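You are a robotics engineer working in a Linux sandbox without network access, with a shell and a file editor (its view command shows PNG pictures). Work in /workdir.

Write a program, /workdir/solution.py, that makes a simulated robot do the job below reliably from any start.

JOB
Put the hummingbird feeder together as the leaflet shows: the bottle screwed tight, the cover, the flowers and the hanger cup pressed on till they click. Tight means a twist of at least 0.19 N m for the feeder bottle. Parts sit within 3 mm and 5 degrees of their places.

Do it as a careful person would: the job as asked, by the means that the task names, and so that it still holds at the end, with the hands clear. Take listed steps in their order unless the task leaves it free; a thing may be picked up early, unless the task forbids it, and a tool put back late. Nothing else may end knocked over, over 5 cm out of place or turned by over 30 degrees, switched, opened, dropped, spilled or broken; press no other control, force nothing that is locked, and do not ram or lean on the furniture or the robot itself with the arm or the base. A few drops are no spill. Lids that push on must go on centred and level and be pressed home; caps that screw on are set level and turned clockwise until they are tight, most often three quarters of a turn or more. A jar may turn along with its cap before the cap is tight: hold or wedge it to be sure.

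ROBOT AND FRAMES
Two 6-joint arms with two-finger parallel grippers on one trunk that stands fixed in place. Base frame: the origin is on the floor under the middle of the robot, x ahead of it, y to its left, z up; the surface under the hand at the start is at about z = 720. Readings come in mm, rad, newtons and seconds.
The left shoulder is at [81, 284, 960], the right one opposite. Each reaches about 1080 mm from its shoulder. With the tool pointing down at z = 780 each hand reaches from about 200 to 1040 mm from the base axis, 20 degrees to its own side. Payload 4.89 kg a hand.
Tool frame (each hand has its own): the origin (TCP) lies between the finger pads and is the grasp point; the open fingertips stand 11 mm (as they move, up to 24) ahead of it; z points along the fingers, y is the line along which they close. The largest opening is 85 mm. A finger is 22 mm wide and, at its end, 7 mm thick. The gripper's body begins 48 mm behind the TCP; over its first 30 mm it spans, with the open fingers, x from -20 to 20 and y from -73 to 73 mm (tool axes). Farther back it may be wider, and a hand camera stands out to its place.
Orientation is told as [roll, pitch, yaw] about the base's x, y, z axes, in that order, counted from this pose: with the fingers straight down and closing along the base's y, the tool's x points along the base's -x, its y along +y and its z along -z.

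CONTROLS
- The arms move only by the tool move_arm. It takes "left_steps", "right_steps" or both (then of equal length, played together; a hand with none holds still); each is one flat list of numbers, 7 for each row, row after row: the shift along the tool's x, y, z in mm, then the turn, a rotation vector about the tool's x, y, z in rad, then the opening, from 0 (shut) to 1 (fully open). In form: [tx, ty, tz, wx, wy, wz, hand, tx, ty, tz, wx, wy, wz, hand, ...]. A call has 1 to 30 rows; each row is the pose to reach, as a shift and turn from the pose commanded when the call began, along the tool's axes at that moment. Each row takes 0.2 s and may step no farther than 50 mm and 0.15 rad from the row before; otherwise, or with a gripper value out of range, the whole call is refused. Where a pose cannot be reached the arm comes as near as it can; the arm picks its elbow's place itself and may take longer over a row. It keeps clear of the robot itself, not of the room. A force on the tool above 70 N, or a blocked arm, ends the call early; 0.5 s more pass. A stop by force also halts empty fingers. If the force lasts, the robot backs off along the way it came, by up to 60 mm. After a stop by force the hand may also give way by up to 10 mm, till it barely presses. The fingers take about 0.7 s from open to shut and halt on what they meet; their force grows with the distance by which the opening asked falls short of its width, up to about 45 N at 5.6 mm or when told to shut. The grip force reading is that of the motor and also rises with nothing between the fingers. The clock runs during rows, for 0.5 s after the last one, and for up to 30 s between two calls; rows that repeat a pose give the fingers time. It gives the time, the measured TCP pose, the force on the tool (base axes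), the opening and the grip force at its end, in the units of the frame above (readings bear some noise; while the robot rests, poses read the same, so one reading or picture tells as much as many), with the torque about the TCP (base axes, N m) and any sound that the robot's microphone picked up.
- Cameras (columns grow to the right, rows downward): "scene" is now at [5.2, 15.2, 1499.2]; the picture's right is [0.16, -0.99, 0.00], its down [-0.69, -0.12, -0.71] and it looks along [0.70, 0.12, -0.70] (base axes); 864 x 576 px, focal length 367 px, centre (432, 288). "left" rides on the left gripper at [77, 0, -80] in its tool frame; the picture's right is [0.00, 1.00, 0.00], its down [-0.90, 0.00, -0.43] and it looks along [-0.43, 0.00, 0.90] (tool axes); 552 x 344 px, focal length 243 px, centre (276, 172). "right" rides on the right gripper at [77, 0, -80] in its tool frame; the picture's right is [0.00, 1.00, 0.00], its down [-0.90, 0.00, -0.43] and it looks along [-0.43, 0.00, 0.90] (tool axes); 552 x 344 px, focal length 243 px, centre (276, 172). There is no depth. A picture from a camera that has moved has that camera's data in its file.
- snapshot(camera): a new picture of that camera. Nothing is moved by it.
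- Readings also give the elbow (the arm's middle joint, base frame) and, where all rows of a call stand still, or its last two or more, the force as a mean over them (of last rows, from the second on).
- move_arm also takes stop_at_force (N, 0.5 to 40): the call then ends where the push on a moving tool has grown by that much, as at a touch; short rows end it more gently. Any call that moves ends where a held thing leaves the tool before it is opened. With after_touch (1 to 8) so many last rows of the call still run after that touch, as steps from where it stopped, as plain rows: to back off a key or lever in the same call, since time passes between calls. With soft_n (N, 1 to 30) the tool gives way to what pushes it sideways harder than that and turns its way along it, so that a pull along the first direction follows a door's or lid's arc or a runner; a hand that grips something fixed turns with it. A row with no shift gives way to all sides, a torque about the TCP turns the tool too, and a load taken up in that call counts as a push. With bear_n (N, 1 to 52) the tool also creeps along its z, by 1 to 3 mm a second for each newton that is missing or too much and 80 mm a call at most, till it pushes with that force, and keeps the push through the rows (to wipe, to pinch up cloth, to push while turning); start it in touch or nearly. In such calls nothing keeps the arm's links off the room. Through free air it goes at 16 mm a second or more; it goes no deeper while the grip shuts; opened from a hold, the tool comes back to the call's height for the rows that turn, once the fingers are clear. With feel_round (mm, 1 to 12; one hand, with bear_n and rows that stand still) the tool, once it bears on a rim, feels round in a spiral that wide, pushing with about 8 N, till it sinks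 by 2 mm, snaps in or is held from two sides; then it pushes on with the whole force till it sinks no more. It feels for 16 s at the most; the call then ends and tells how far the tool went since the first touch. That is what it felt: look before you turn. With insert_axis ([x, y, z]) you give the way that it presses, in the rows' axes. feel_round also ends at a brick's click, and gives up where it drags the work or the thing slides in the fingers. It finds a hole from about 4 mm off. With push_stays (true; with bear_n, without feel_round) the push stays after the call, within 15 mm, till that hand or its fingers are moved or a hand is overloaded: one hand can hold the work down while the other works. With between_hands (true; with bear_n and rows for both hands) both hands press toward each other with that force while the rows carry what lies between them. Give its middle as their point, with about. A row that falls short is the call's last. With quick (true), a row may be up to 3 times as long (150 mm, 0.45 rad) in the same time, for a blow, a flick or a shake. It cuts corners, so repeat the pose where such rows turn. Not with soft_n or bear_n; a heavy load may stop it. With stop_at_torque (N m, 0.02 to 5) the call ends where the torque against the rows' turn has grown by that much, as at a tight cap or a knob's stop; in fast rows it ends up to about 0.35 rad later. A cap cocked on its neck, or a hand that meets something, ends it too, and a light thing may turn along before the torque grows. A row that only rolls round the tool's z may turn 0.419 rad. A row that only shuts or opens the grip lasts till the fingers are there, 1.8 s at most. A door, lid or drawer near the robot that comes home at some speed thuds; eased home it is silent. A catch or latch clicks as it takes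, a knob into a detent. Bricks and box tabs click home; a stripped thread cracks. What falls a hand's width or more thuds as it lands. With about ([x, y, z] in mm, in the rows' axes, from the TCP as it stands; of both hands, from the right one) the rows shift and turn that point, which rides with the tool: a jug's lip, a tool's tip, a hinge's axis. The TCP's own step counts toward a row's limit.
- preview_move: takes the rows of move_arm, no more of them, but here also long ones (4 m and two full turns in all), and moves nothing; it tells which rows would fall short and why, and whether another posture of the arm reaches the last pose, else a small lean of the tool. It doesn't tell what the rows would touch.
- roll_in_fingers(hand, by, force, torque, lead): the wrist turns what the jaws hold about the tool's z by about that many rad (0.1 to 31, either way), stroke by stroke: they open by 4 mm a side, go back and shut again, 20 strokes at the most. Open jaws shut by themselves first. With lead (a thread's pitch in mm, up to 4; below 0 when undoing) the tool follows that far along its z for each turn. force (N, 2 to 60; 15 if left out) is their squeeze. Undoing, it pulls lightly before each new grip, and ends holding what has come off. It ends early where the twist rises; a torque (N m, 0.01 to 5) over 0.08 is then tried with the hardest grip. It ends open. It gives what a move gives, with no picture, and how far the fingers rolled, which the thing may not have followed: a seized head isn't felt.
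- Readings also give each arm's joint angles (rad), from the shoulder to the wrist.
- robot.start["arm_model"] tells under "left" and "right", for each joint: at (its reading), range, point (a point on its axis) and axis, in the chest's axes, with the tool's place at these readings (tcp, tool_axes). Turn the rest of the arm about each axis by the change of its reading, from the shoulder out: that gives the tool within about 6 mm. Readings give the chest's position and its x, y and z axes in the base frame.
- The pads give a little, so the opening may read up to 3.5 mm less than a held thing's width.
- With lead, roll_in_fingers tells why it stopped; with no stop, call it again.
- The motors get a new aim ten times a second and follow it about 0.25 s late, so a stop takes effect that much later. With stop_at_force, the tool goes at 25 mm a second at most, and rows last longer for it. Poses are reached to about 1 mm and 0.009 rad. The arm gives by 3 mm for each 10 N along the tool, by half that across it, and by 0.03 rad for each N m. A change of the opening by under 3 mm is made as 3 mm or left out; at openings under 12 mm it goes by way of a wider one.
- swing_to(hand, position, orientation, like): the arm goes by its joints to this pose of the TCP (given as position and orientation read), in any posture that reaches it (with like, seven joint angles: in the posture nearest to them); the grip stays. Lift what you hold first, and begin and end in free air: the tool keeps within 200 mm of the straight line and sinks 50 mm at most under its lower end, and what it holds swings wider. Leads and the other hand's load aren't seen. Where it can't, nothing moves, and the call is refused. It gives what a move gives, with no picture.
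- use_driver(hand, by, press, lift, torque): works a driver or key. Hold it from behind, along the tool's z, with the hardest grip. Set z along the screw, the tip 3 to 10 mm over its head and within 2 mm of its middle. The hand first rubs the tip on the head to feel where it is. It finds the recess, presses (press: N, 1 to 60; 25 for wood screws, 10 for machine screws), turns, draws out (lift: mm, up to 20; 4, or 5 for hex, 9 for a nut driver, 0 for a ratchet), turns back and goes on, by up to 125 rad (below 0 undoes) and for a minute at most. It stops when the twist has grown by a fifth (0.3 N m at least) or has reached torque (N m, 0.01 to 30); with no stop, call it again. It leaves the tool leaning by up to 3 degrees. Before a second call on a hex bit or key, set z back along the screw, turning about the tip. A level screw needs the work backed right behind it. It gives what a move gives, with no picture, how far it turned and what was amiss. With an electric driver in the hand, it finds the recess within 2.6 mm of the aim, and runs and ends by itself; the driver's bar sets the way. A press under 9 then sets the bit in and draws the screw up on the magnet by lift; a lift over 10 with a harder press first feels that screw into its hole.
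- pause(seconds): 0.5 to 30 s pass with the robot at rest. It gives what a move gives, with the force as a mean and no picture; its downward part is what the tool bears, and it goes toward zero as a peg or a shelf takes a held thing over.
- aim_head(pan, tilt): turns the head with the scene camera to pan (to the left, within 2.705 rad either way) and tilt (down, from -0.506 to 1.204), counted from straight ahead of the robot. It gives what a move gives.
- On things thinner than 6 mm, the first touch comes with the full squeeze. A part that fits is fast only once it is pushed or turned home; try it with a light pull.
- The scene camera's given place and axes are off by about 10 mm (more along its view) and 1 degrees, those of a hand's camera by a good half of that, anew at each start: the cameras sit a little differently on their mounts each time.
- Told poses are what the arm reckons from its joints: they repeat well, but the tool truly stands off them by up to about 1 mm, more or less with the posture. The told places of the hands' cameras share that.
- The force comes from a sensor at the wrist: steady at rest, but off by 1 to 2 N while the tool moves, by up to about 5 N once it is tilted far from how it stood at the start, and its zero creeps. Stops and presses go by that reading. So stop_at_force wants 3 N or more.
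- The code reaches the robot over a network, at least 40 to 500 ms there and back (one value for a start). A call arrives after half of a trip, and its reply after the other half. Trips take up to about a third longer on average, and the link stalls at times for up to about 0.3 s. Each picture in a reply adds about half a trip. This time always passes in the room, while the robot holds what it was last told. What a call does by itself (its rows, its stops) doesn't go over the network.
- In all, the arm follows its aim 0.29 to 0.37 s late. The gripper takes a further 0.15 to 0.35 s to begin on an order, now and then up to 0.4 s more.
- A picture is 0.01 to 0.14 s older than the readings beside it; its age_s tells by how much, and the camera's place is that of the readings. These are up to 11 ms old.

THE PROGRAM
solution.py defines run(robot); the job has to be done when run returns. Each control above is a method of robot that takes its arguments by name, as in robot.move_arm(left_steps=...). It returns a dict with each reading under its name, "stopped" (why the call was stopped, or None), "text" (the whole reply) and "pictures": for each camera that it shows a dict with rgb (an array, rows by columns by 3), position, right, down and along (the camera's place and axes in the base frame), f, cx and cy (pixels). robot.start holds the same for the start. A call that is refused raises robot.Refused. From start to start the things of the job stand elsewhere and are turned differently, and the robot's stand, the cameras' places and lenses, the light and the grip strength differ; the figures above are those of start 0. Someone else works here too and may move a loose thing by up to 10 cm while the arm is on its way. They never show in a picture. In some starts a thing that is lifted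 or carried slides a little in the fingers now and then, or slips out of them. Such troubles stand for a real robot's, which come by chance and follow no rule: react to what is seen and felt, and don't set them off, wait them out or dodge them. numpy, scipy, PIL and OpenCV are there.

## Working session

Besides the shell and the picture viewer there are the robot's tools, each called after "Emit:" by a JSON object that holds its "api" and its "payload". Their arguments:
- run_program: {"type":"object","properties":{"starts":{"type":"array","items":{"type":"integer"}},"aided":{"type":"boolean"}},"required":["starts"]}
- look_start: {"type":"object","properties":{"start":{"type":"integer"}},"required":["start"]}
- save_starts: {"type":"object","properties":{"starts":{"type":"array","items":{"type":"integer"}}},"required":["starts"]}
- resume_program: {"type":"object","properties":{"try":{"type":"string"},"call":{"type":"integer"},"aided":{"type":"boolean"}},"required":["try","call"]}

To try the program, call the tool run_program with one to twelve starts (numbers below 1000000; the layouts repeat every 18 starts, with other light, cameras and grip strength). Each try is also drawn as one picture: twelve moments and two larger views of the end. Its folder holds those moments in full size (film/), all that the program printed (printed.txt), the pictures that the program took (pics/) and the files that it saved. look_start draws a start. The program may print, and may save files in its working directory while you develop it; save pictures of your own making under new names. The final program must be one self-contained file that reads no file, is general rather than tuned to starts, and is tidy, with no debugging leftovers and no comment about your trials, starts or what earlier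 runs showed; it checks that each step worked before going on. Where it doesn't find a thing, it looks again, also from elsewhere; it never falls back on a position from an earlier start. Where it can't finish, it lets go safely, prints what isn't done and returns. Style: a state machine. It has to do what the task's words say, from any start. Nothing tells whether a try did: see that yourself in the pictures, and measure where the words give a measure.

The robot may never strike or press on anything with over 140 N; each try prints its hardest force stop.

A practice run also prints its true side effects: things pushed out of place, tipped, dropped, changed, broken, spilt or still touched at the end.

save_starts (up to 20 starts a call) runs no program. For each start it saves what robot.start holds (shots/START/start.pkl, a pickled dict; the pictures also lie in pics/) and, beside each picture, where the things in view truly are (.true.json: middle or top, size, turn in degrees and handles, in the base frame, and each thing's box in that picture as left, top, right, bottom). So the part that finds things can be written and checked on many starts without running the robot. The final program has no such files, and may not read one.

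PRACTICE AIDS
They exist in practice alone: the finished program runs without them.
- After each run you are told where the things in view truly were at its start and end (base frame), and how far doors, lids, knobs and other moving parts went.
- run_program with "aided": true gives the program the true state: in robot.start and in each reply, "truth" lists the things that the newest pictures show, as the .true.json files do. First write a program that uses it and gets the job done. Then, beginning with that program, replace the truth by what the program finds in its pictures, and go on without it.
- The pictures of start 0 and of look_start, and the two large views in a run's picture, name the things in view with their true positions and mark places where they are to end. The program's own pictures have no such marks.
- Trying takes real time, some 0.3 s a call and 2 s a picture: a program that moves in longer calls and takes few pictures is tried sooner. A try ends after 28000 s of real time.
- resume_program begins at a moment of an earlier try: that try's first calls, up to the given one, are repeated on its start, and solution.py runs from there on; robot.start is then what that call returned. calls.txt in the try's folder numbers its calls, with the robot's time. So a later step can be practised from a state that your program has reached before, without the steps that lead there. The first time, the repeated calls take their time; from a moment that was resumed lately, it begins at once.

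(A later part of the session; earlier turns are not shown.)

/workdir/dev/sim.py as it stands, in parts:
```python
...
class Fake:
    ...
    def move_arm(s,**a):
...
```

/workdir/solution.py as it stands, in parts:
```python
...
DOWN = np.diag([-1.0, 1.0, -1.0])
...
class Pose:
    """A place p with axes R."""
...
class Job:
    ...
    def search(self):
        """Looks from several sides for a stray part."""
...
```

Emit:
{"api": "run_program", "payload": {"starts": [3006,3007,3009,3011,3013,3014,3015,3017,3019,3020,3022,3023], "aided": true}}

```text
start 3006: the program ran to its end; ended at 781 s after 334 calls; force stops 0; side effects: none; picture: runs/030_start3006/film.png
truly, at the start (base frame, mm): feeder dish middle [889.0, 127.0, 733.0], turned -84.0 degrees; feeder cover middle [624.0, 499.0, 736.0], turned 126.0 degrees; feeder flower middle [762.0, 29.0, 732.0], turned 82.0 degrees; feeder flower middle [931.0, -176.0, 732.0], turned 179.0 degrees; feeder flower middle [880.0, -151.0, 732.0], turned -11.0 degrees; feeder flower middle [672.0, -232.0, 732.0], turned 130.0 degrees; feeder bottle middle [685.0, 131.0, 748.0], turned -125.0 degrees; hanger cup middle [800.0, 313.0, 744.0], turned -146.0 degrees; flower block middle [725.0, -115.0, 729.0], turned -90.0 degrees; bottle block middle [860.0, -70.0, 732.0], turned -90.0 degrees
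truly, at the end (base frame, mm): feeder dish middle [581.0, 20.0, 733.0], turned -99.0 degrees; feeder cover middle [581.0, 20.0, 756.0], turned 110.0 degrees; feeder flower middle [619.0, 3.0, 754.0], turned 134.0 degrees; feeder flower middle [544.0, 37.0, 754.0], turned 161.0 degrees; feeder flower middle [599.0, 58.0, 754.0], turned 20.0 degrees; feeder flower middle [564.0, -17.0, 754.0], turned 63.0 degrees; feeder bottle middle [581.0, 20.0, 831.0], turned 80.0 degrees; hanger cup middle [581.0, 20.0, 931.0], turned 90.0 degrees
the cover is pressed home
mount: the flower has slipped out of the fingers
the flower is pressed home
the flower is pressed home
the flower is pressed home
the flower is pressed home
the bottle is in the collar
the bottle took 3.0 turns and 0.35 N m; it stands -0.8 mm off its seat
the cup is pressed home
the feeder is put together

start 3007: the program ran to its end; ended at 598 s after 264 calls; force stops 0; side effects: none; picture: runs/030_start3007/film.png
truly, at the start (base frame, mm): feeder dish middle [723.0, 312.0, 733.0], turned -47.0 degrees; feeder cover middle [956.0, 282.0, 736.0], turned 78.0 degrees; feeder flower middle [657.0, 18.0, 732.0], turned 119.0 degrees; feeder flower middle [852.0, -332.0, 732.0], turned 161.0 degrees; feeder flower middle [703.0, -181.0, 732.0], turned 139.0 degrees; feeder flower middle [926.0, -310.0, 732.0], turned -144.0 degrees; feeder bottle middle [957.0, 37.0, 748.0], turned -23.0 degrees; hanger cup middle [891.0, 513.0, 744.0], turned 153.0 degrees; flower block middle [825.0, -165.0, 729.0], turned -90.0 degrees
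truly, at the end (base frame, mm): feeder dish middle [661.0, 158.0, 733.0], turned -63.0 degrees; feeder cover middle [661.0, 158.0, 756.0], turned 57.0 degrees; feeder flower middle [701.0, 166.0, 754.0], turned 147.0 degrees; feeder flower middle [669.0, 117.0, 754.0], turned -111.0 degrees; feeder flower middle [621.0, 149.0, 754.0], turned 147.0 degrees; feeder flower middle [652.0, 198.0, 754.0], turned -66.0 degrees; feeder bottle middle [661.0, 158.0, 831.0], turned -98.0 degrees; hanger cup middle [661.0, 158.0, 931.0], turned 89.0 degrees
the cover is pressed home
the flower is pressed home
the flower is pressed home
the flower is pressed home
the flower is pressed home
the bottle is in the collar
the bottle took 3.0 turns and 0.35 N m; it stands -0.6 mm off its seat
the cup is pressed home
the feeder is put together

start 3009: the program ran to its end; ended at 729 s after 332 calls; force stops 0; side effects: none; picture: runs/030_start3009/film.png
truly, at the start (base frame, mm): feeder dish middle [822.0, 170.0, 733.0], turned 30.0 degrees; feeder cover middle [627.0, 278.0, 736.0], turned 4.0 degrees; feeder flower middle [905.0, -144.0, 732.0], turned 136.0 degrees; feeder flower middle [896.0, -1.0, 732.0], turned -67.0 degrees; feeder flower middle [677.0, 16.0, 732.0], turned 159.0 degrees; feeder flower middle [841.0, -229.0, 732.0], turned 47.0 degrees; feeder bottle middle [744.0, -81.0, 748.0], turned 1.0 degrees; hanger cup middle [647.0, 158.0, 744.0], turned 165.0 degrees; flower block middle [675.0, -115.0, 729.0], turned -90.0 degrees; leaflet middle [1056.0, 266.0, 853.0], turned -91.0 degrees
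truly, at the end (base frame, mm): feeder dish middle [540.0, 60.0, 733.0], turned 37.0 degrees; feeder cover middle [540.0, 60.0, 756.0], turned 7.0 degrees; feeder flower middle [515.0, 28.0, 754.0], turned 145.0 degrees; feeder flower middle [508.0, 85.0, 754.0], turned -114.0 degrees; feeder flower middle [572.0, 35.0, 754.0], turned 174.0 degrees; feeder flower middle [566.0, 92.0, 754.0], turned 75.0 degrees; feeder bottle middle [540.0, 60.0, 831.0], turned 79.0 degrees; hanger cup middle [540.0, 60.0, 931.0], turned 90.0 degrees
lift: the dish has slipped out of the fingers
the cover is pressed home
the flower is pressed home
the flower is pressed home
the flower is pressed home
the flower is pressed home
the bottle is in the collar
the bottle took 3.0 turns and 0.37 N m; it stands -0.3 mm off its seat
the cup is pressed home
the feeder is put together

start 3011: the program ran to its end; ended at 583 s after 262 calls; force stops 0; side effects: none; picture: runs/030_start3011/film.png
truly, at the start (base frame, mm): feeder dish middle [803.0, 206.0, 733.0], turned -91.0 degrees; feeder cover middle [669.0, 433.0, 736.0], turned -47.0 degrees; feeder flower middle [624.0, 202.0, 732.0], turned 90.0 degrees; feeder flower middle [984.0, 120.0, 732.0], turned -40.0 degrees; feeder flower middle [638.0, 73.0, 732.0], turned 48.0 degrees; feeder flower middle [670.0, 135.0, 732.0], turned -133.0 degrees; feeder bottle middle [847.0, -151.0, 748.0], turned -164.0 degrees; hanger cup middle [854.0, 394.0, 744.0], turned 95.0 degrees; flower block middle [725.0, -15.0, 729.0], turned -90.0 degrees; bottle block middle [860.0, 30.0, 732.0], turned -90.0 degrees
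truly, at the end (base frame, mm): feeder dish middle [580.0, -62.0, 733.0], turned -104.0 degrees; feeder cover middle [580.0, -62.0, 756.0], turned -74.0 degrees; feeder flower middle [616.0, -82.0, 754.0], turned 87.0 degrees; feeder flower middle [600.0, -26.0, 754.0], turned -133.0 degrees; feeder flower middle [560.0, -98.0, 754.0], turned 90.0 degrees; feeder flower middle [544.0, -42.0, 754.0], turned -144.0 degrees; feeder bottle middle [580.0, -62.0, 831.0], turned -101.0 degrees; hanger cup middle [580.0, -62.0, 931.0], turned 90.0 degrees
the cover is pressed home
the flower is pressed home
the flower is pressed home
the flower is pressed home
the flower is pressed home
the bottle is in the collar
the bottle took 3.0 turns and 0.36 N m; it stands +2.2 mm off its seat
the cup is pressed home
the feeder is put together

start 3013: the program ran to its end; ended at 648 s after 263 calls; force stops 0; side effects: none; picture: runs/030_start3013/film.png
truly, at the start (base frame, mm): feeder dish middle [715.0, 197.0, 733.0], turned 88.0 degrees; feeder cover middle [737.0, 383.0, 736.0], turned 30.0 degrees; feeder flower middle [864.0, 276.0, 732.0], turned 54.0 degrees; feeder flower middle [786.0, 57.0, 732.0], turned 145.0 degrees; feeder flower middle [672.0, -41.0, 729.0], turned -28.0 degrees; feeder flower middle [796.0, -141.0, 732.0], turned -63.0 degrees; feeder bottle middle [958.0, 153.0, 748.0], turned -63.0 degrees; hanger cup middle [701.0, 607.0, 744.0], turned -135.0 degrees; flower block middle [716.0, -45.0, 729.0], turned -93.0 degrees
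truly, at the end (base frame, mm): feeder dish middle [720.0, 193.0, 733.0], turned 85.0 degrees; feeder cover middle [720.0, 193.0, 756.0], turned 25.0 degrees; feeder flower middle [734.0, 232.0, 754.0], turned 105.0 degrees; feeder flower middle [758.0, 180.0, 754.0], turned 147.0 degrees; feeder flower middle [706.0, 155.0, 754.0], turned -40.0 degrees; feeder flower middle [681.0, 207.0, 754.0], turned -115.0 degrees; feeder bottle middle [720.0, 193.0, 831.0], turned 77.0 degrees; hanger cup middle [720.0, 193.0, 931.0], turned 90.0 degrees
the cover is pressed home
the flower is pressed home
the flower is pressed home
the flower is pressed home
the flower is pressed home
the bottle is in the collar
the bottle took 3.0 turns and 0.39 N m; it stands -0.3 mm off its seat
the cup is pressed home
the feeder is put together

start 3014: the program ran to its end; ended at 772 s after 340 calls; force stops 0; side effects: none; picture: runs/030_start3014/film.png
truly, at the start (base frame, mm): feeder dish middle [678.0, 305.0, 733.0], turned 107.0 degrees; feeder cover middle [910.0, 396.0, 736.0], turned 71.0 degrees; feeder flower middle [883.0, 41.0, 732.0], turned 91.0 degrees; feeder flower middle [739.0, -87.0, 732.0], turned 47.0 degrees; feeder flower middle [1022.0, 233.0, 732.0], turned 122.0 degrees; feeder flower middle [886.0, -94.0, 732.0], turned 55.0 degrees; feeder bottle middle [737.0, 33.0, 748.0], turned 11.0 degrees; hanger cup middle [855.0, 532.0, 744.0], turned -114.0 degrees; flower block middle [825.0, -15.0, 729.0], turned -90.0 degrees
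truly, at the end (base frame, mm): feeder dish middle [641.0, 216.0, 733.0], turned 99.0 degrees; feeder cover middle [641.0, 216.0, 756.0], turned 69.0 degrees; feeder flower middle [658.0, 178.0, 754.0], turned 59.0 degrees; feeder flower middle [604.0, 199.0, 754.0], turned 47.0 degrees; feeder flower middle [624.0, 253.0, 754.0], turned -91.0 degrees; feeder flower middle [678.0, 233.0, 754.0], turned -51.0 degrees; feeder bottle middle [641.0, 216.0, 831.0], turned -96.0 degrees; hanger cup middle [641.0, 216.0, 931.0], turned 95.0 degrees
mount: the cover has slipped out of the fingers
the cover is pressed home
the flower is pressed home
the flower is pressed home
the flower is pressed home
the flower is pressed home
the bottle is in the collar
the bottle took 3.0 turns and 0.35 N m; it stands +0.6 mm off its seat
the cup is pressed home
the feeder is put together

start 3015: the program ran to its end; ended at 697 s after 261 calls; force stops 0; side effects: none; picture: runs/030_start3015/film.png
truly, at the start (base frame, mm): feeder dish middle [845.0, 159.0, 733.0], turned -80.0 degrees; feeder cover middle [851.0, 348.0, 736.0], turned -92.0 degrees; feeder flower middle [659.0, 111.0, 732.0], turned -91.0 degrees; feeder flower middle [630.0, 60.0, 732.0], turned 135.0 degrees; feeder flower middle [864.0, -193.0, 732.0], turned 96.0 degrees; feeder flower middle [599.0, -71.0, 732.0], turned 35.0 degrees; feeder bottle middle [801.0, -92.0, 748.0], turned 17.0 degrees; hanger cup middle [702.0, 512.0, 744.0], turned 172.0 degrees; flower block middle [725.0, -65.0, 729.0], turned -90.0 degrees; bottle block middle [860.0, -20.0, 732.0], turned -90.0 degrees
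truly, at the end (base frame, mm): feeder dish middle [661.0, 258.0, 733.0], turned -59.0 degrees; feeder cover middle [661.0, 258.0, 756.0], turned -89.0 degrees; feeder flower middle [690.0, 230.0, 754.0], turned -112.0 degrees; feeder flower middle [632.0, 287.0, 754.0], turned 129.0 degrees; feeder flower middle [690.0, 288.0, 754.0], turned 147.0 degrees; feeder flower middle [632.0, 229.0, 754.0], turned 61.0 degrees; feeder bottle middle [661.0, 258.0, 831.0], turned -93.0 degrees; hanger cup middle [661.0, 258.0, 931.0], turned 90.0 degrees
the cover is pressed home
the flower is pressed home
the flower is pressed home
the flower is pressed home
the flower is pressed home
the bottle is in the collar
the bottle took 3.0 turns and 0.34 N m; it stands +0.1 mm off its seat
the cup is pressed home
the feeder is put together

start 3017: the program ran to its end; ended at 719 s after 288 calls; force stops 0; side effects: none; picture: runs/030_start3017/film.png
truly, at the start (base frame, mm): feeder dish middle [911.0, 177.0, 733.0], turned -174.0 degrees; feeder cover middle [890.0, 401.0, 736.0], turned 111.0 degrees; feeder flower middle [852.0, -263.0, 732.0], turned -176.0 degrees; feeder flower middle [725.0, 142.0, 732.0], turned -166.0 degrees; feeder flower middle [962.0, 13.0, 732.0], turned 45.0 degrees; feeder flower middle [699.0, -116.0, 732.0], turned 107.0 degrees; feeder bottle middle [693.0, 19.0, 748.0], turned -100.0 degrees; hanger cup middle [759.0, 265.0, 744.0], turned -177.0 degrees; flower block middle [825.0, -115.0, 729.0], turned -90.0 degrees
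truly, at the end (base frame, mm): feeder dish middle [601.0, 194.0, 733.0], turned 176.0 degrees; feeder cover middle [601.0, 194.0, 756.0], turned 85.0 degrees; feeder flower middle [627.0, 163.0, 754.0], turned 144.0 degrees; feeder flower middle [574.0, 226.0, 754.0], turned -162.0 degrees; feeder flower middle [632.0, 221.0, 754.0], turned 60.0 degrees; feeder flower middle [569.0, 168.0, 754.0], turned 117.0 degrees; feeder bottle middle [601.0, 194.0, 831.0], turned 81.0 degrees; hanger cup middle [601.0, 194.0, 931.0], turned 90.0 degrees
the cover is pressed home
the flower is pressed home
the flower is pressed home
the flower is pressed home
the flower is pressed home
the bottle is in the collar
the bottle took 3.0 turns and 0.36 N m; it stands +0.4 mm off its seat
the cup is pressed home
the feeder is put together

start 3019: the program ran to its end; ended at 758 s after 319 calls; force stops 0; side effects: none; picture: runs/030_start3019/film.png
truly, at the start (base frame, mm): feeder dish middle [927.0, 114.0, 733.0], turned -169.0 degrees; feeder cover middle [713.0, 323.0, 736.0], turned 102.0 degrees; feeder flower middle [743.0, 76.0, 732.0], turned 13.0 degrees; feeder flower middle [968.0, -197.0, 732.0], turned 59.0 degrees; feeder flower middle [742.0, -117.0, 732.0], turned 74.0 degrees; feeder flower middle [789.0, -12.0, 732.0], turned 94.0 degrees; feeder bottle middle [731.0, -310.0, 748.0], turned -78.0 degrees; hanger cup middle [908.0, 309.0, 744.0], turned 32.0 degrees; flower block middle [665.0, -100.0, 729.0], turned -106.0 degrees; bottle block middle [910.0, -70.0, 732.0], turned -90.0 degrees
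truly, at the end (base frame, mm): feeder dish middle [624.0, 136.0, 733.0], turned 175.0 degrees; feeder cover middle [624.0, 136.0, 756.0], turned 85.0 degrees; feeder flower middle [650.0, 105.0, 754.0], turned -2.0 degrees; feeder flower middle [655.0, 162.0, 754.0], turned 57.0 degrees; feeder flower middle [598.0, 168.0, 754.0], turned -115.0 degrees; feeder flower middle [592.0, 110.0, 754.0], turned 100.0 degrees; feeder bottle middle [624.0, 136.0, 831.0], turned -103.0 degrees; hanger cup middle [624.0, 136.0, 931.0], turned -89.0 degrees
the cover is pressed home
the flower is pressed home
the flower is pressed home
the flower is pressed home
the flower is pressed home
the bottle is in the collar
the bottle took 3.0 turns and 0.36 N m; it stands +0.2 mm off its seat
the cup is pressed home
the feeder is put together

start 3020: the program ran to its end; ended at 637 s after 279 calls; force stops 0; side effects: none; picture: runs/030_start3020/film.png
truly, at the start (base frame, mm): feeder dish middle [783.0, 223.0, 733.0], turned 72.0 degrees; feeder cover middle [771.0, 580.0, 736.0], turned -19.0 degrees; feeder flower middle [727.0, 402.0, 732.0], turned -167.0 degrees; feeder flower middle [981.0, 43.0, 732.0], turned 61.0 degrees; feeder flower middle [818.0, -210.0, 732.0], turned 127.0 degrees; feeder flower middle [690.0, 29.0, 732.0], turned 78.0 degrees; feeder bottle middle [969.0, 400.0, 748.0], turned 18.0 degrees; hanger cup middle [863.0, 457.0, 744.0], turned 85.0 degrees; flower block middle [775.0, -15.0, 729.0], turned -90.0 degrees; bottle block middle [910.0, 30.0, 732.0], turned -90.0 degrees
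truly, at the end (base frame, mm): feeder dish middle [644.0, 162.0, 733.0], turned 58.0 degrees; feeder cover middle [644.0, 162.0, 756.0], turned -33.0 degrees; feeder flower middle [684.0, 170.0, 754.0], turned -170.0 degrees; feeder flower middle [652.0, 122.0, 754.0], turned -179.0 degrees; feeder flower middle [635.0, 202.0, 754.0], turned -152.0 degrees; feeder flower middle [603.0, 153.0, 754.0], turned 75.0 degrees; feeder bottle middle [644.0, 162.0, 831.0], turned 79.0 degrees; hanger cup middle [644.0, 162.0, 931.0], turned -90.0 degrees
the cover is pressed home
the flower is pressed home
the flower is pressed home
the flower is pressed home
the flower is pressed home
the bottle is in the collar
the bottle took 3.0 turns and 0.40 N m; it stands +0.3 mm off its seat
the cup is pressed home
the feeder is put together

start 3022: the program ran to its end; ended at 660 s after 286 calls; force stops 0; side effects: none; picture: runs/030_start3022/film.png
truly, at the start (base frame, mm): feeder dish middle [704.0, 251.0, 733.0], turned 96.0 degrees; feeder cover middle [747.0, 497.0, 736.0], turned -91.0 degrees; feeder flower middle [802.0, 126.0, 732.0], turned -92.0 degrees; feeder flower middle [888.0, 182.0, 732.0], turned -15.0 degrees; feeder flower middle [660.0, -60.0, 732.0], turned 146.0 degrees; feeder flower middle [525.0, 154.0, 732.0], turned -144.0 degrees; feeder bottle middle [1017.0, 65.0, 748.0], turned 9.0 degrees; hanger cup middle [814.0, 612.0, 744.0], turned -13.0 degrees; flower block middle [725.0, -15.0, 729.0], turned -90.0 degrees; bottle block middle [860.0, 30.0, 732.0], turned -90.0 degrees
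truly, at the end (base frame, mm): feeder dish middle [707.0, 250.0, 733.0], turned 94.0 degrees; feeder cover middle [706.0, 250.0, 755.0], turned -86.0 degrees; feeder flower middle [737.0, 223.0, 754.0], turned -97.0 degrees; feeder flower middle [733.0, 281.0, 754.0], turned 19.0 degrees; feeder flower middle [679.0, 219.0, 754.0], turned -171.0 degrees; feeder flower middle [675.0, 277.0, 754.0], turned -140.0 degrees; feeder bottle middle [706.0, 250.0, 831.0], turned 64.0 degrees; hanger cup middle [706.0, 250.0, 931.0], turned -90.0 degrees
the cover is pressed home
the flower is pressed home
the flower is pressed home
the flower is pressed home
the flower is pressed home
the bottle is in the collar
the bottle took 3.0 turns and 0.35 N m; it stands +0.6 mm off its seat
the cup is pressed home
the feeder is put together

start 3023: the program ran to its end; ended at 617 s after 265 calls; force stops 0; side effects: none; picture: runs/030_start3023/film.png
truly, at the start (base frame, mm): feeder dish middle [880.0, 195.0, 733.0], turned 92.0 degrees; feeder cover middle [751.0, 414.0, 736.0], turned -47.0 degrees; feeder flower middle [582.0, 51.0, 732.0], turned -157.0 degrees; feeder flower middle [730.0, 158.0, 732.0], turned 157.0 degrees; feeder flower middle [724.0, 30.0, 732.0], turned 168.0 degrees; feeder flower middle [815.0, 71.0, 732.0], turned -27.0 degrees; feeder bottle middle [991.0, 15.0, 748.0], turned 5.0 degrees; hanger cup middle [766.0, 575.0, 744.0], turned -49.0 degrees; flower block middle [775.0, -65.0, 729.0], turned -90.0 degrees; bottle block middle [910.0, -20.0, 732.0], turned -90.0 degrees
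truly, at the end (base frame, mm): feeder dish middle [622.0, -103.0, 733.0], turned 79.0 degrees; feeder cover middle [622.0, -103.0, 756.0], turned -72.0 degrees; feeder flower middle [658.0, -122.0, 754.0], turned -153.0 degrees; feeder flower middle [585.0, -85.0, 754.0], turned 148.0 degrees; feeder flower middle [603.0, -140.0, 754.0], turned -153.0 degrees; feeder flower middle [640.0, -67.0, 754.0], turned -99.0 degrees; feeder bottle middle [622.0, -103.0, 831.0], turned 71.0 degrees; hanger cup middle [622.0, -103.0, 931.0], turned 90.0 degrees
the cover is pressed home
the flower is pressed home
the flower is pressed home
the flower is pressed home
the flower is pressed home
the bottle is in the collar
the bottle took 3.0 turns and 0.34 N m; it stands -0.0 mm off its seat
the cup is pressed home
the feeder is put together
```

```bash
cd /workdir && mkdir -p versions/v7 && cp dev/*.py versions/v7/; cat /tmp/audit.py; python3 /tmp/audit.py 030 | cut -c1-220
```

```text
import sys,glob,re
for d in sorted(sum((glob.glob('/workdir/runs/'+a+'*') for a in sys.argv[1:]),[])):
    t=open(d+'/trace.txt').read().split('\n')
    state=None;out=[];tries=0;cnt={}
    for l in t:
        m=re.match(r'\s+# STATE (\w+)',l)
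        if m:
            if state=='mount' and tries>1: out.append(f'mount x{tries}@{n}')
            state=m.group(1);tries=0;cnt[state]=cnt.get(state,0)+1;continue
        m=re.match(r'(\d+) t',l)
        if m: n=m.group(1)
        if state=='mount' and "{'stop_at_force': 4}" in l: tries+=1
        if state=='mount' and "{'bear_n': 10}" in l and 'gap55' not in l and 'gap56' not in l and 'gap54' not in l: out.append(f'b10@{n}')
        if state=='mount' and re.search(r"'bear_n': (30|38|48|52)",l): out.append(f'hard@{n}')
        if state=='pick' and 'stop_at_force' in l and 'stopped' in l: out.append(f'picktouch@{n}')
        if 'feeder False' in l: out.append(f'fF@{n}')
        if 'thud' in l: out.append(f'thud@{n}')
        m=re.search(r'F\[(.*?)\]',l)
        if m and 'bear_n' not in l and 'move_arm' in l:
            f=sum(float(x)**2 for x in m.group(1).split(','))**.5
            if f>8: out.append(f'F{f:.0f}@{n}{state}')
    print(d[-11:],{k:v for k,v in cnt.items() if k in('approach','pick','lay_down','survey','search')},' '.join(out))
0_start3006 {'survey': 2, 'approach': 10, 'pick': 10, 'lay_down': 2, 'search': 1} 
0_start3007 {'survey': 1, 'approach': 8, 'pick': 8, 'lay_down': 1} 
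0_start3009 {'survey': 2, 'approach': 11, 'pick': 11, 'lay_down': 3} 
0_start3011 {'survey': 1, 'approach': 8, 'pick': 8, 'lay_down': 1} hard@253
0_start3013 {'survey': 1, 'approach': 8, 'pick': 8, 'lay_down': 1} 
0_start3014 {'survey': 2, 'approach': 11, 'pick': 11, 'lay_down': 2, 'search': 1} 
0_start3015 {'survey': 1, 'approach': 8, 'pick': 8, 'lay_down': 1} 
0_start3017 {'survey': 1, 'approach': 10, 'pick': 10, 'lay_down': 2} 
0_start3019 {'survey': 1, 'approach': 11, 'pick': 11, 'lay_down': 4} hard@309
0_start3020 {'survey': 1, 'approach': 9, 'pick': 9, 'lay_down': 2} hard@269
0_start3022 {'survey': 1, 'approach': 9, 'pick': 9, 'lay_down': 2} b10@274 hard@276
0_start3023 {'survey': 1, 'approach': 9, 'pick': 9, 'lay_down': 2} 
```

```bash
cd /workdir && for s in 3011:244:262 3019:300:312 3020:260:272 3022:264:279; do IFS=: read n a b <<<"$s"; echo == $n; awk -v a=$a -v b=$b '$1 ~ /^[0-9]+$/ {k=$1} k>=a && k<=b' runs/030_start$n/trace.txt | sed -e 's/stopped in row/STOP/; s/(\(left\|right\) hand): the force on the tool changed[a-z ,.]*//; s/move_arm //; s/stop_at_force/saf/; s/^   # //; s/  */ /g' | cut -c1-190; done
```

```text
== 3011
245 t548.4 left n30 {} p[648.4, 61.5, 990.1] F[0.4, 1.5, 0.0] Tz-0.07 gap47.5 
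246 t549.9 left n4 {} p[649.5, 61.6, 990.7] F[-0.1, 1.6, 0.1] Tz-0.02 gap47.5 
pic 56 held cup [650. 57. 991.] tilt0.4 s0.91 ERR[-0.5 -0.3 0.4] truetilt0 seen0.65 surp0.3 dfoot [-0.1 -0. -0.1] dang 0.4 foot [649.5 56.5 961.9]
pic 56 feeder True dish [580. -62. 733.] tilt0.0 s0.00 ERR[-0.2 1.1 0. ] truetilt0 yaw-29.2 off x118.06 y-70.29 z241.9
248 t553.7 left n15 {} p[579.6, -56.6, 946.8] F[-0.4, 1.2, 0.9] Tz0.02 gap47.5 
pic 57 held cup [580. -61. 948.] tilt0.8 s0.82 ERR[-0.4 -0. 0.7] truetilt0 seen0.65 surp0.6 dfoot [-0.2 -0. -0.1] dang 0.9 foot [579.6 -61.4 918.2]
pic 57 feeder True dish [580. -63. 733.] tilt0.0 s0.00 ERR[-0.3 0.5 0. ] truetilt0 yaw-29.2 off x1.09 y0.17 z198.2
250 t555.1 left n3 {} p[579.8, -57.9, 940.5] F[0.3, 1.3, 0.5] Tz-0.04 gap47.5 
251 t557.2 left n10 {'saf': 4} p[579.9, -57.8, 932.1] F[0.2, 1.3, 1.7] Tz-0.03 gap47.5 STOP 8 
252 t559.9 left n10 {'bear_n': 28} p[580.3, -57.6, 931.5] F[-1.9, 1.1, 29.6] Tz-0.03 gap47.5 
253 t562.6 left n10 {'bear_n': 38} p[580.0, -57.8, 930.5] F[-3.0, 1.2, 37.4] Tz-0.01 gap47.5 ['heard: snap']
254 t564.4 left n6 {'bear_n': 2} p[580.0, -58.5, 930.6] F[0.1, 1.4, 2.9] Tz-0.05 gap47.5 
PRINT the cup is pressed home
255 t565.9 left n1 {} p[580.0, -58.6, 929.7] F[0.2, 1.4, 1.0] Tz-0.04 gap66.5 
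256 t567.2 left n3 {} p[579.6, -37.2, 951.4] F[0.1, 1.1, 0.3] Tz-0.03 gap66.5 
257 t568.7 left n4 {} p[579.4, -37.2, 996.1] F[-0.2, 1.5, 0.1] Tz-0.02 gap66.5 
STATE choose cpu40
STATE inspect cpu40
258 t571.8 left n10 {} p[584.8, 29.6, 1039.5] F[0.1, 0.1, 0.1] Tz-0.02 gap85.2 
pic 58 feeder True dish [580. -62. 733.] tilt0.0 s0.00 ERR[-0.1 0.1 0. ] truetilt0 yaw-29.1 
260 t577.2 left n23 {} p[489.2, -73.9, 1039.2] F[0.7, 0.6, 0.0] Tz-0.01 gap85.2 
pic 59 feeder True dish [580. -63. 733.] tilt0.0 s0.00 ERR[-0.5 -0.7 0. ] truetilt0 yaw-28.9 
STATE finish cpu40
262 t582.9 left n23 {} p[447.6, 600.0, 1081.3] F[0.1, 0.0, 0.4] Tz0.01 gap85.2 
PRINT the feeder is put together
== 3019
301 t713.1 left n30 {} p[662.7, 117.7, 990.3] F[1.4, -0.9, 0.9] Tz-0.01 gap47.5 
302 t717.4 left n17 {} p[623.5, -48.2, 990.5] F[1.6, -1.0, 3.1] Tz0.18 gap47.5 
pic 67 held cup [623. -44. 992.] tilt0.2 s0.83 ERR[ 0.4 0. -0.4] truetilt0 seen0.65 surp0.4 dfoot [ 0.1 -0.1 -0.4] dang 0.3 foot [623.4 -43.9 962.1]
pic 67 feeder True dish [623. 136. 733.] tilt0.0 s0.00 ERR[0. 0.4 0. ] truetilt0 yaw-50.3 off x180.29 y-0.61 z242.1
304 t721.8 left n17 {} p[622.0, 132.2, 947.1] F[1.8, -1.2, 4.1] Tz0.22 gap47.5 
pic 68 held cup [622. 137. 948.] tilt0.3 s0.80 ERR[-0.5 0.3 -0. ] truetilt0 seen0.65 surp0.8 dfoot [-0.3 0.4 0.6] dang 0.5 foot [621.5 137.1 918.5]
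pic 68 feeder True dish [623. 136. 733.] tilt0.0 s0.00 ERR[-0.3 -0.2 0. ] truetilt0 yaw-50.3 off x-1.26 y-1.17 z198.5
306 t723.5 left n3 {} p[623.3, 130.6, 940.6] F[1.9, -1.2, 3.9] Tz0.24 gap47.5 
307 t725.8 left n11 {'saf': 4} p[623.3, 130.3, 930.9] F[1.5, -0.8, 5.0] Tz0.2 gap47.5 STOP 8 
308 t728.6 left n10 {'bear_n': 28} p[624.1, 129.7, 930.4] F[-0.4, 0.5, 27.5] Tz0.23 gap47.5 
309 t731.4 left n10 {'bear_n': 38} p[624.0, 129.5, 929.5] F[-1.4, 1.6, 37.7] Tz0.23 gap47.5 ['heard: snap']
310 t733.4 left n6 {'bear_n': 2} p[623.6, 130.7, 930.0] F[2.3, -1.5, 1.3] Tz0.27 gap47.5 
PRINT the cup is pressed home
311 t734.8 left n1 {} p[623.6, 130.6, 930.1] F[1.8, -1.6, 3.6] Tz0.22 gap66.4 
312 t736.2 left n3 {} p[623.9, 109.2, 951.0] F[1.7, -0.6, 3.2] Tz0.2 gap66.4 
== 3020
261 t593.3 left n30 {} p[718.5, 231.3, 991.0] F[0.3, -0.5, 0.3] Tz0.02 gap47.6 
262 t598.2 left n21 {} p[574.9, -23.6, 989.6] F[-2.2, 1.2, 0.4] Tz-0.24 gap47.6 
pic 59 held cup [575. -18. 991.] tilt0.3 s0.77 ERR[-0.3 0.5 0. ] truetilt1 seen0.66 surp0.5 dfoot [0. 0.2 0.2] dang 0.5 foot [574.6 -18.6 961.5]
pic 59 feeder True dish [644. 161. 733.] tilt0.0 s0.00 ERR[-0.1 0.2 0. ] truetilt0 yaw11.8 off x180.16 y-68.29 z241.5
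264 t602.4 left n17 {} p[644.8, 155.9, 945.9] F[-1.3, 1.8, 0.9] Tz-0.12 gap47.6 
pic 60 held cup [646. 161. 947.] tilt0.4 s0.78 ERR[ 0.5 -0.2 0.5] truetilt1 seen0.66 surp1.4 dfoot [-0.2 -0.7 -0.1] dang 0.7 foot [645.5 161. 918. ]
pic 60 feeder True dish [644. 162. 733.] tilt0.0 s0.00 ERR[-0.5 0.9 0. ] truetilt0 yaw11.8 off x0.87 y1.96 z198.0
266 t603.8 left n3 {} p[642.8, 156.7, 939.6] F[-2.1, 1.8, 0.3] Tz-0.22 gap47.6 
267 t605.8 left n10 {'saf': 4} p[642.8, 156.6, 930.6] F[-2.0, 1.3, 1.8] Tz-0.22 gap47.6 STOP 7 
268 t608.5 left n10 {'bear_n': 28} p[643.4, 155.7, 930.2] F[-3.0, 2.8, 29.1] Tz-0.21 gap47.6 
269 t611.2 left n10 {'bear_n': 38} p[643.0, 156.1, 929.4] F[-4.3, 5.0, 37.8] Tz-0.16 gap47.6 ['heard: snap']
270 t613.1 left n6 {'bear_n': 2} p[642.5, 157.0, 929.6] F[-2.2, 1.0, 0.8] Tz-0.21 gap47.6 
PRINT the cup is pressed home
271 t614.6 left n1 {} p[642.5, 157.0, 929.6] F[-2.5, 1.6, 0.6] Tz-0.27 gap66.3 
272 t615.9 left n3 {} p[641.9, 133.0, 947.4] F[-1.6, 1.4, 0.2] Tz-0.17 gap66.3 
== 3022
266 t616.4 left n30 {} p[705.3, 124.9, 989.5] F[-0.6, 0.2, 0.2] Tz-0.05 gap47.6 
267 t617.8 left n3 {} p[704.9, 127.2, 990.5] F[-0.6, -0.1, 0.5] Tz-0.06 gap47.6 
pic 61 held cup [704. 132. 991.] tilt0.5 s0.82 ERR[-0.6 1.9 0.1] truetilt0 seen0.64 surp0.8 dfoot [-0.3 0.4 0.5] dang 0.4 foot [704.5 131.7 961.6]
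pic 61 feeder True dish [706. 250. 733.] tilt0.0 s0.82 ERR[-0.2 0.1 0. ] truetilt0 yaw49.2 off x118.45 y-0.82 z241.6
269 t621.4 left n13 {} p[705.5, 245.4, 947.2] F[-0.5, -0.3, 0.7] Tz-0.03 gap47.6 
pic 62 held cup [705. 248. 948.] tilt1.1 s0.77 ERR[-0. -0.7 1.3] truetilt1 seen0.64 surp1.5 dfoot [ 0.5 -0.2 -1.3] dang 1.2 foot [705.2 248.8 918.8]
pic 62 feeder True dish [706. 250. 733.] tilt0.0 s0.82 ERR[ 0.2 -0. 0. ] truetilt0 yaw49.2 off x1.17 y-0.94 z198.8
271 t623.0 left n3 {} p[706.4, 246.5, 940.5] F[-0.5, -0.1, 0.5] Tz-0.03 gap47.6 
272 t625.1 left n11 {'saf': 4} p[707.0, 246.8, 932.2] F[-0.6, -0.3, 1.5] Tz-0.04 gap47.6 STOP 8 
273 t626.5 left n6 {'saf': 7} p[707.3, 246.5, 932.2] F[-0.8, -0.5, 2.1] Tz-0.05 gap47.6 STOP 4 
274 t629.3 left n10 {'bear_n': 10} p[707.1, 246.3, 932.0] F[-0.5, 0.2, 9.6] Tz-0.06 gap47.6 
275 t632.1 left n10 {'bear_n': 28} p[707.4, 246.0, 931.8] F[-2.2, 0.8, 27.6] Tz-0.05 gap47.6 
276 t634.9 left n10 {'bear_n': 38} p[707.1, 246.2, 930.6] F[-7.3, 3.2, 38.1] Tz-0.01 gap47.6 ['heard: snap, pop']
277 t636.9 left n6 {'bear_n': 2} p[706.9, 246.6, 931.0] F[-0.6, -0.3, 3.8] Tz-0.05 gap47.6 
PRINT the cup is pressed home
278 t638.2 left n1 {} p[706.7, 247.3, 930.0] F[-0.5, 0.0, 0.3] Tz-0.03 gap66.4 
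279 t639.6 left n3 {} p[706.8, 226.4, 951.9] F[-0.5, 0.2, 0.4] Tz-0.06 gap66.4 
```

```bash
cd /workdir && grep -ho "heard: [a-z, ]*" runs/0[23]*/trace.txt | sort | uniq -c; grep -H "pop" runs/0[0-3]*/trace.txt | cut -c1-220; for r in runs/030_*; do grep "'bear_n': 2}" $r/trace.txt | tail -1 | cut -c1-120; done
```

```text
    364 heard: snap
      1 heard: snap, pop
      7 heard: thud
      3 heard: thud, thud
runs/030_start3022/trace.txt:276 t634.9 move_arm left n10 {'bear_n': 38} p[707.1, 246.2, 930.6] F[-7.3, 3.2, 38.1] Tz-0.01 gap47.6  ['heard: snap, pop']
326 t762.8 move_arm left n6 {'bear_n': 2} p[582.9, 25.0, 929.4] F[4.0, -3.7, 2.0] Tz-0.45 gap47.7  
256 t580.2 move_arm left n6 {'bear_n': 2} p[660.8, 163.2, 930.2] F[-1.7, -2.2, 2.0] Tz0.18 gap47.5  
324 t711.5 move_arm left n6 {'bear_n': 2} p[540.2, 63.3, 929.6] F[-0.2, -0.3, 1.0] Tz0.0 gap47.6  
254 t564.4 move_arm left n6 {'bear_n': 2} p[580.0, -58.5, 930.6] F[0.1, 1.4, 2.9] Tz-0.05 gap47.5  
255 t628.7 move_arm left n6 {'bear_n': 2} p[719.3, 197.5, 930.0] F[1.8, -1.4, 1.9] Tz-0.14 gap47.7  
332 t754.1 move_arm left n6 {'bear_n': 2} p[640.9, 219.9, 929.5] F[-0.4, -1.4, 1.2] Tz0.03 gap47.6  
253 t676.0 move_arm left n6 {'bear_n': 2} p[661.3, 263.7, 929.8] F[-0.7, -2.0, 2.9] Tz0.05 gap47.6  
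280 t699.4 move_arm left n6 {'bear_n': 2} p[600.7, 198.6, 930.0] F[-2.8, 0.2, 1.3] Tz0.18 gap47.7  
310 t733.4 move_arm left n6 {'bear_n': 2} p[623.6, 130.7, 930.0] F[2.3, -1.5, 1.3] Tz0.27 gap47.5  
270 t613.1 move_arm left n6 {'bear_n': 2} p[642.5, 157.0, 929.6] F[-2.2, 1.0, 0.8] Tz-0.21 gap47.6  
277 t636.9 move_arm left n6 {'bear_n': 2} p[706.9, 246.6, 931.0] F[-0.6, -0.3, 3.8] Tz-0.05 gap47.6  
257 t597.7 move_arm left n6 {'bear_n': 2} p[622.1, -99.2, 929.7] F[1.1, 0.6, 3.0] Tz-0.17 gap47.6  
```

View /workdir/runs/030_start3022/film.png

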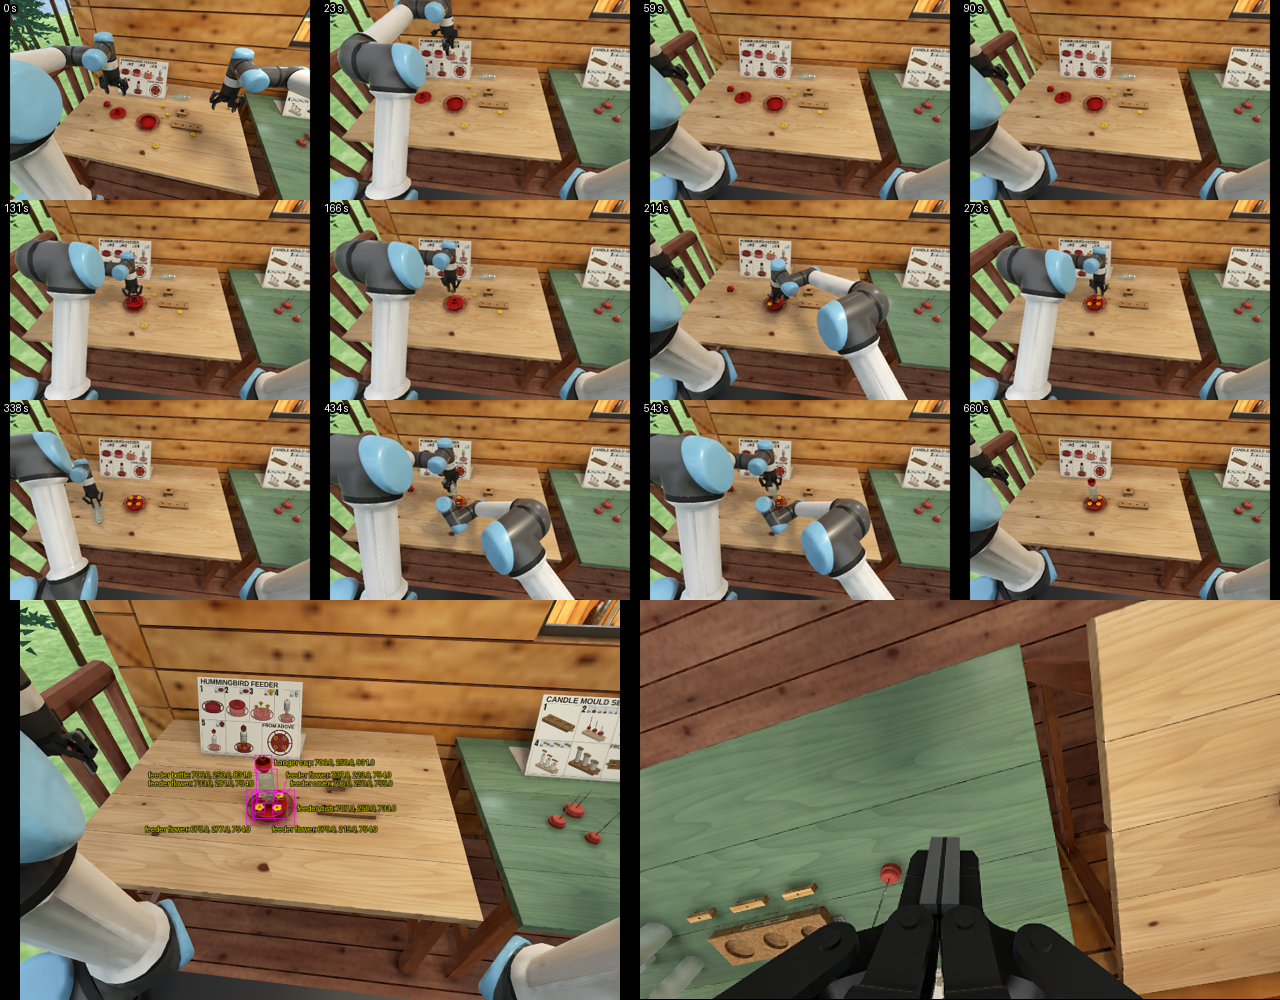

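```bash
cd /workdir && sed -n 272,282p runs/030_start3022/calls.txt | cut -c1-200; cat > /tmp/lat.py <<'E'
import sys,glob,re
for d in sorted(sum((glob.glob('/workdir/runs/'+a+'*') for a in sys.argv[1:]),[])):
    try: t=open(d+'/trace.txt').read().split('\n')
    except: continue
    idx=[i for i,l in enumerate(t) if 'the cup is pressed home' in l]
    if not idx: continue
    i=idx[-1]; F=lambda l:[float(x) for x in re.search(r'F\[(.*?)\]',l).group(1).split(',')]
    j=max(k for k in range(i) if 'move_arm' in t[k] and ' {} ' in t[k]); z=F(t[j])
    out=[]
    for l in t[j+1:i]:
        if 'bear_n' in l: f=F(l); out.append(f"{((f[0]-z[0])**2+(f[1]-z[1])**2)**.5:.1f}/{f[2]:.0f}")
    print(d[-13:],' '.join(out))
E
python3 /tmp/lat.py 026 027 029 030 | paste - - | column -t -s$'\t'
cat dev/[a-f]_*.py > solution.py; cat >> solution.py <<'E'


def run(robot):
    import builtins
    start = dict(robot.start)
    print(start["text"][-400:])
    def pose(r): return Pose(r["left_position"], Rotation.from_euler("xyz", r["left_orientation"]).as_matrix() @ DOWN)
    def go(r, d, n=6):
        v = d @ pose(r).R
        r = robot.move_arm(left_steps=[float(x) for k in range(n + 3) for x in (*(v * min(k + 1, n) / n), 0, 0, 0, 0)])
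        print(r["left_position"], r["left_contact_force"], [l for l in r["text"].splitlines() if "heard" in l])
        return r
    r = go(start, 25 * Z)
    s = robot.snapshot(camera="scene")
    print([(t["name"], t["centre"]) for t in s["truth"] if "block" not in t["name"]])
E
```

```text
272 625.1 s move_arm
273 626.5 s move_arm
274 629.3 s move_arm
275 632.1 s move_arm
276 634.9 s move_arm
277 636.9 s move_arm
278 638.2 s move_arm
279 639.6 s move_arm
280 641.2 s move_arm
281 648.4 s move_arm
282 650.0 s move_armbash: column: command not found
```

```bash
cd /workdir && python3 /tmp/lat.py 026 027 029 030 | paste - - -
```

```text
s/026_start54 2.0/28 0.1/3	s/026_start58 1.7/28 3.0/36 1.1/2	s/026_start61 0.7/30 1.6/2
s/026_start62 1.1/29 1.6/5	s/026_start64 0.8/28 2.0/39 0.4/2	s/026_start67 1.5/27 0.9/36 1.3/3
s/027_start55 5.6/27 0.7/3	s/027_start56 1.3/27 0.9/2	s/027_start57 1.2/10 0.1/25 0.4/1
s/027_start59 0.6/28 1.4/38 0.4/2	s/027_start60 0.2/10 0.7/26 1.0/2	s/027_start63 1.0/8 2.0/27 1.3/1
s/027_start65 1.2/26 0.4/2	s/027_start66 0.2/29 1.7/1	s/027_start68 0.5/9 2.4/30 1.2/5
s/027_start69 0.6/28 1.0/38 1.1/3	s/027_start70 2.1/29 1.2/38 1.4/5	s/027_start71 1.6/10 5.1/28 0.6/3
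029_start2002 0.9/29 0.9/2	029_start2003 2.1/27 0.7/3	029_start2004 0.8/27 0.6/2
029_start2005 0.7/28 0.6/1	029_start2006 1.6/26 0.9/0	029_start2007 1.0/29 0.7/4
029_start2008 0.8/28 1.0/3	029_start2009 1.4/28 0.2/3	029_start2010 0.4/9 2.5/27 0.5/1
029_start2011 0.1/9 1.4/27 1.4/37 1.1/4	029_start2013 0.1/28 1.3/1	030_start3006 3.4/28 0.4/2
030_start3007 5.3/26 1.3/2	030_start3009 4.1/27 0.2/1	030_start3011 2.2/30 3.3/37 0.2/3
030_start3013 5.0/27 0.1/2	030_start3014 4.7/28 0.3/1	030_start3015 5.8/28 0.5/3
030_start3017 4.1/25 0.5/1	030_start3019 2.9/28 4.3/38 0.5/1	030_start3020 1.3/29 3.9/38 0.8/1
030_start3022 0.3/10 1.9/28 7.6/38 0.2/4	030_start3023 2.1/27 1.2/3	
```

Emit:
{"api": "resume_program", "payload": {"try": "030_start3022", "call": 277, "aided": true}}

```text
start 3022: the program ran to its end; ended at 640 s after 2 calls; force stops 0; side effects: hf moat is still touched; picture: runs/031_start3022/film.png
truly, at the start (base frame, mm): feeder dish middle [704.0, 251.0, 733.0], turned 96.0 degrees; feeder cover middle [747.0, 497.0, 736.0], turned -91.0 degrees; feeder flower middle [802.0, 126.0, 732.0], turned -92.0 degrees; feeder flower middle [888.0, 182.0, 732.0], turned -15.0 degrees; feeder flower middle [660.0, -60.0, 732.0], turned 146.0 degrees; feeder flower middle [525.0, 154.0, 732.0], turned -144.0 degrees; feeder bottle middle [1017.0, 65.0, 748.0], turned 9.0 degrees; hanger cup middle [814.0, 612.0, 744.0], turned -13.0 degrees; flower block middle [725.0, -15.0, 729.0], turned -90.0 degrees; bottle block middle [860.0, 30.0, 732.0], turned -90.0 degrees
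truly, at the end (base frame, mm): feeder dish middle [704.0, 249.0, 733.0], turned 94.0 degrees; feeder cover middle [704.0, 249.0, 780.0], turned -86.0 degrees; feeder flower middle [735.0, 223.0, 779.0], turned -97.0 degrees; feeder flower middle [731.0, 281.0, 778.0], turned 19.0 degrees; feeder flower middle [677.0, 218.0, 779.0], turned -170.0 degrees; feeder flower middle [673.0, 276.0, 779.0], turned -140.0 degrees; feeder bottle middle [705.0, 250.0, 856.0], turned 64.0 degrees; hanger cup middle [707.0, 250.0, 956.0], turned -90.0 degrees; flower block middle [725.0, -15.0, 729.0], turned -90.0 degrees; bottle block middle [860.0, 30.0, 732.0], turned -90.0 degrees; leaflet middle [1085.0, 401.0, 853.0], turned -90.0 degrees
4, 0.5, -0.02]
right_torque: [-0.11, -0.04, -0.02]
right_finger_gap: 0.0
right_grip_force: 33.0
right_joint angles: [-0.75, -0.19, 0.0, 1.901, 1.709, 1.569, -0.454]
right_elbow: [5.9, -360.0, 1377.0]
left joints allow a turn about the tool's z of: [4.887, -1.047]
chest position: [-0.0, 0.2, 960.0]
chest axes: [[1.0, 0.0, 0.0001], [0.0, 1.0, 0.0], [-0.0001, 0.0, 1.0]]
head pan, tilt: [0.098, 0.799]
[706.8, 247.2, 955.4] [-0.5, -0.2, -1.3] []
[('feeder dish', [704.0, 249.0, 733.0]), ('feeder cover', [704.0, 249.0, 780.0]), ('feeder flower', [735.0, 223.0, 779.0]), ('feeder flower', [731.0, 281.0, 778.0]), ('feeder flower', [677.0, 218.0, 779.0]), ('feeder flower', [673.0, 276.0, 779.0]), ('feeder bottle', [705.0, 250.0, 856.0]), ('hanger cup', [707.0, 250.0, 956.0]), ('leaflet', [1085.0, 401.0, 853.0])]
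```

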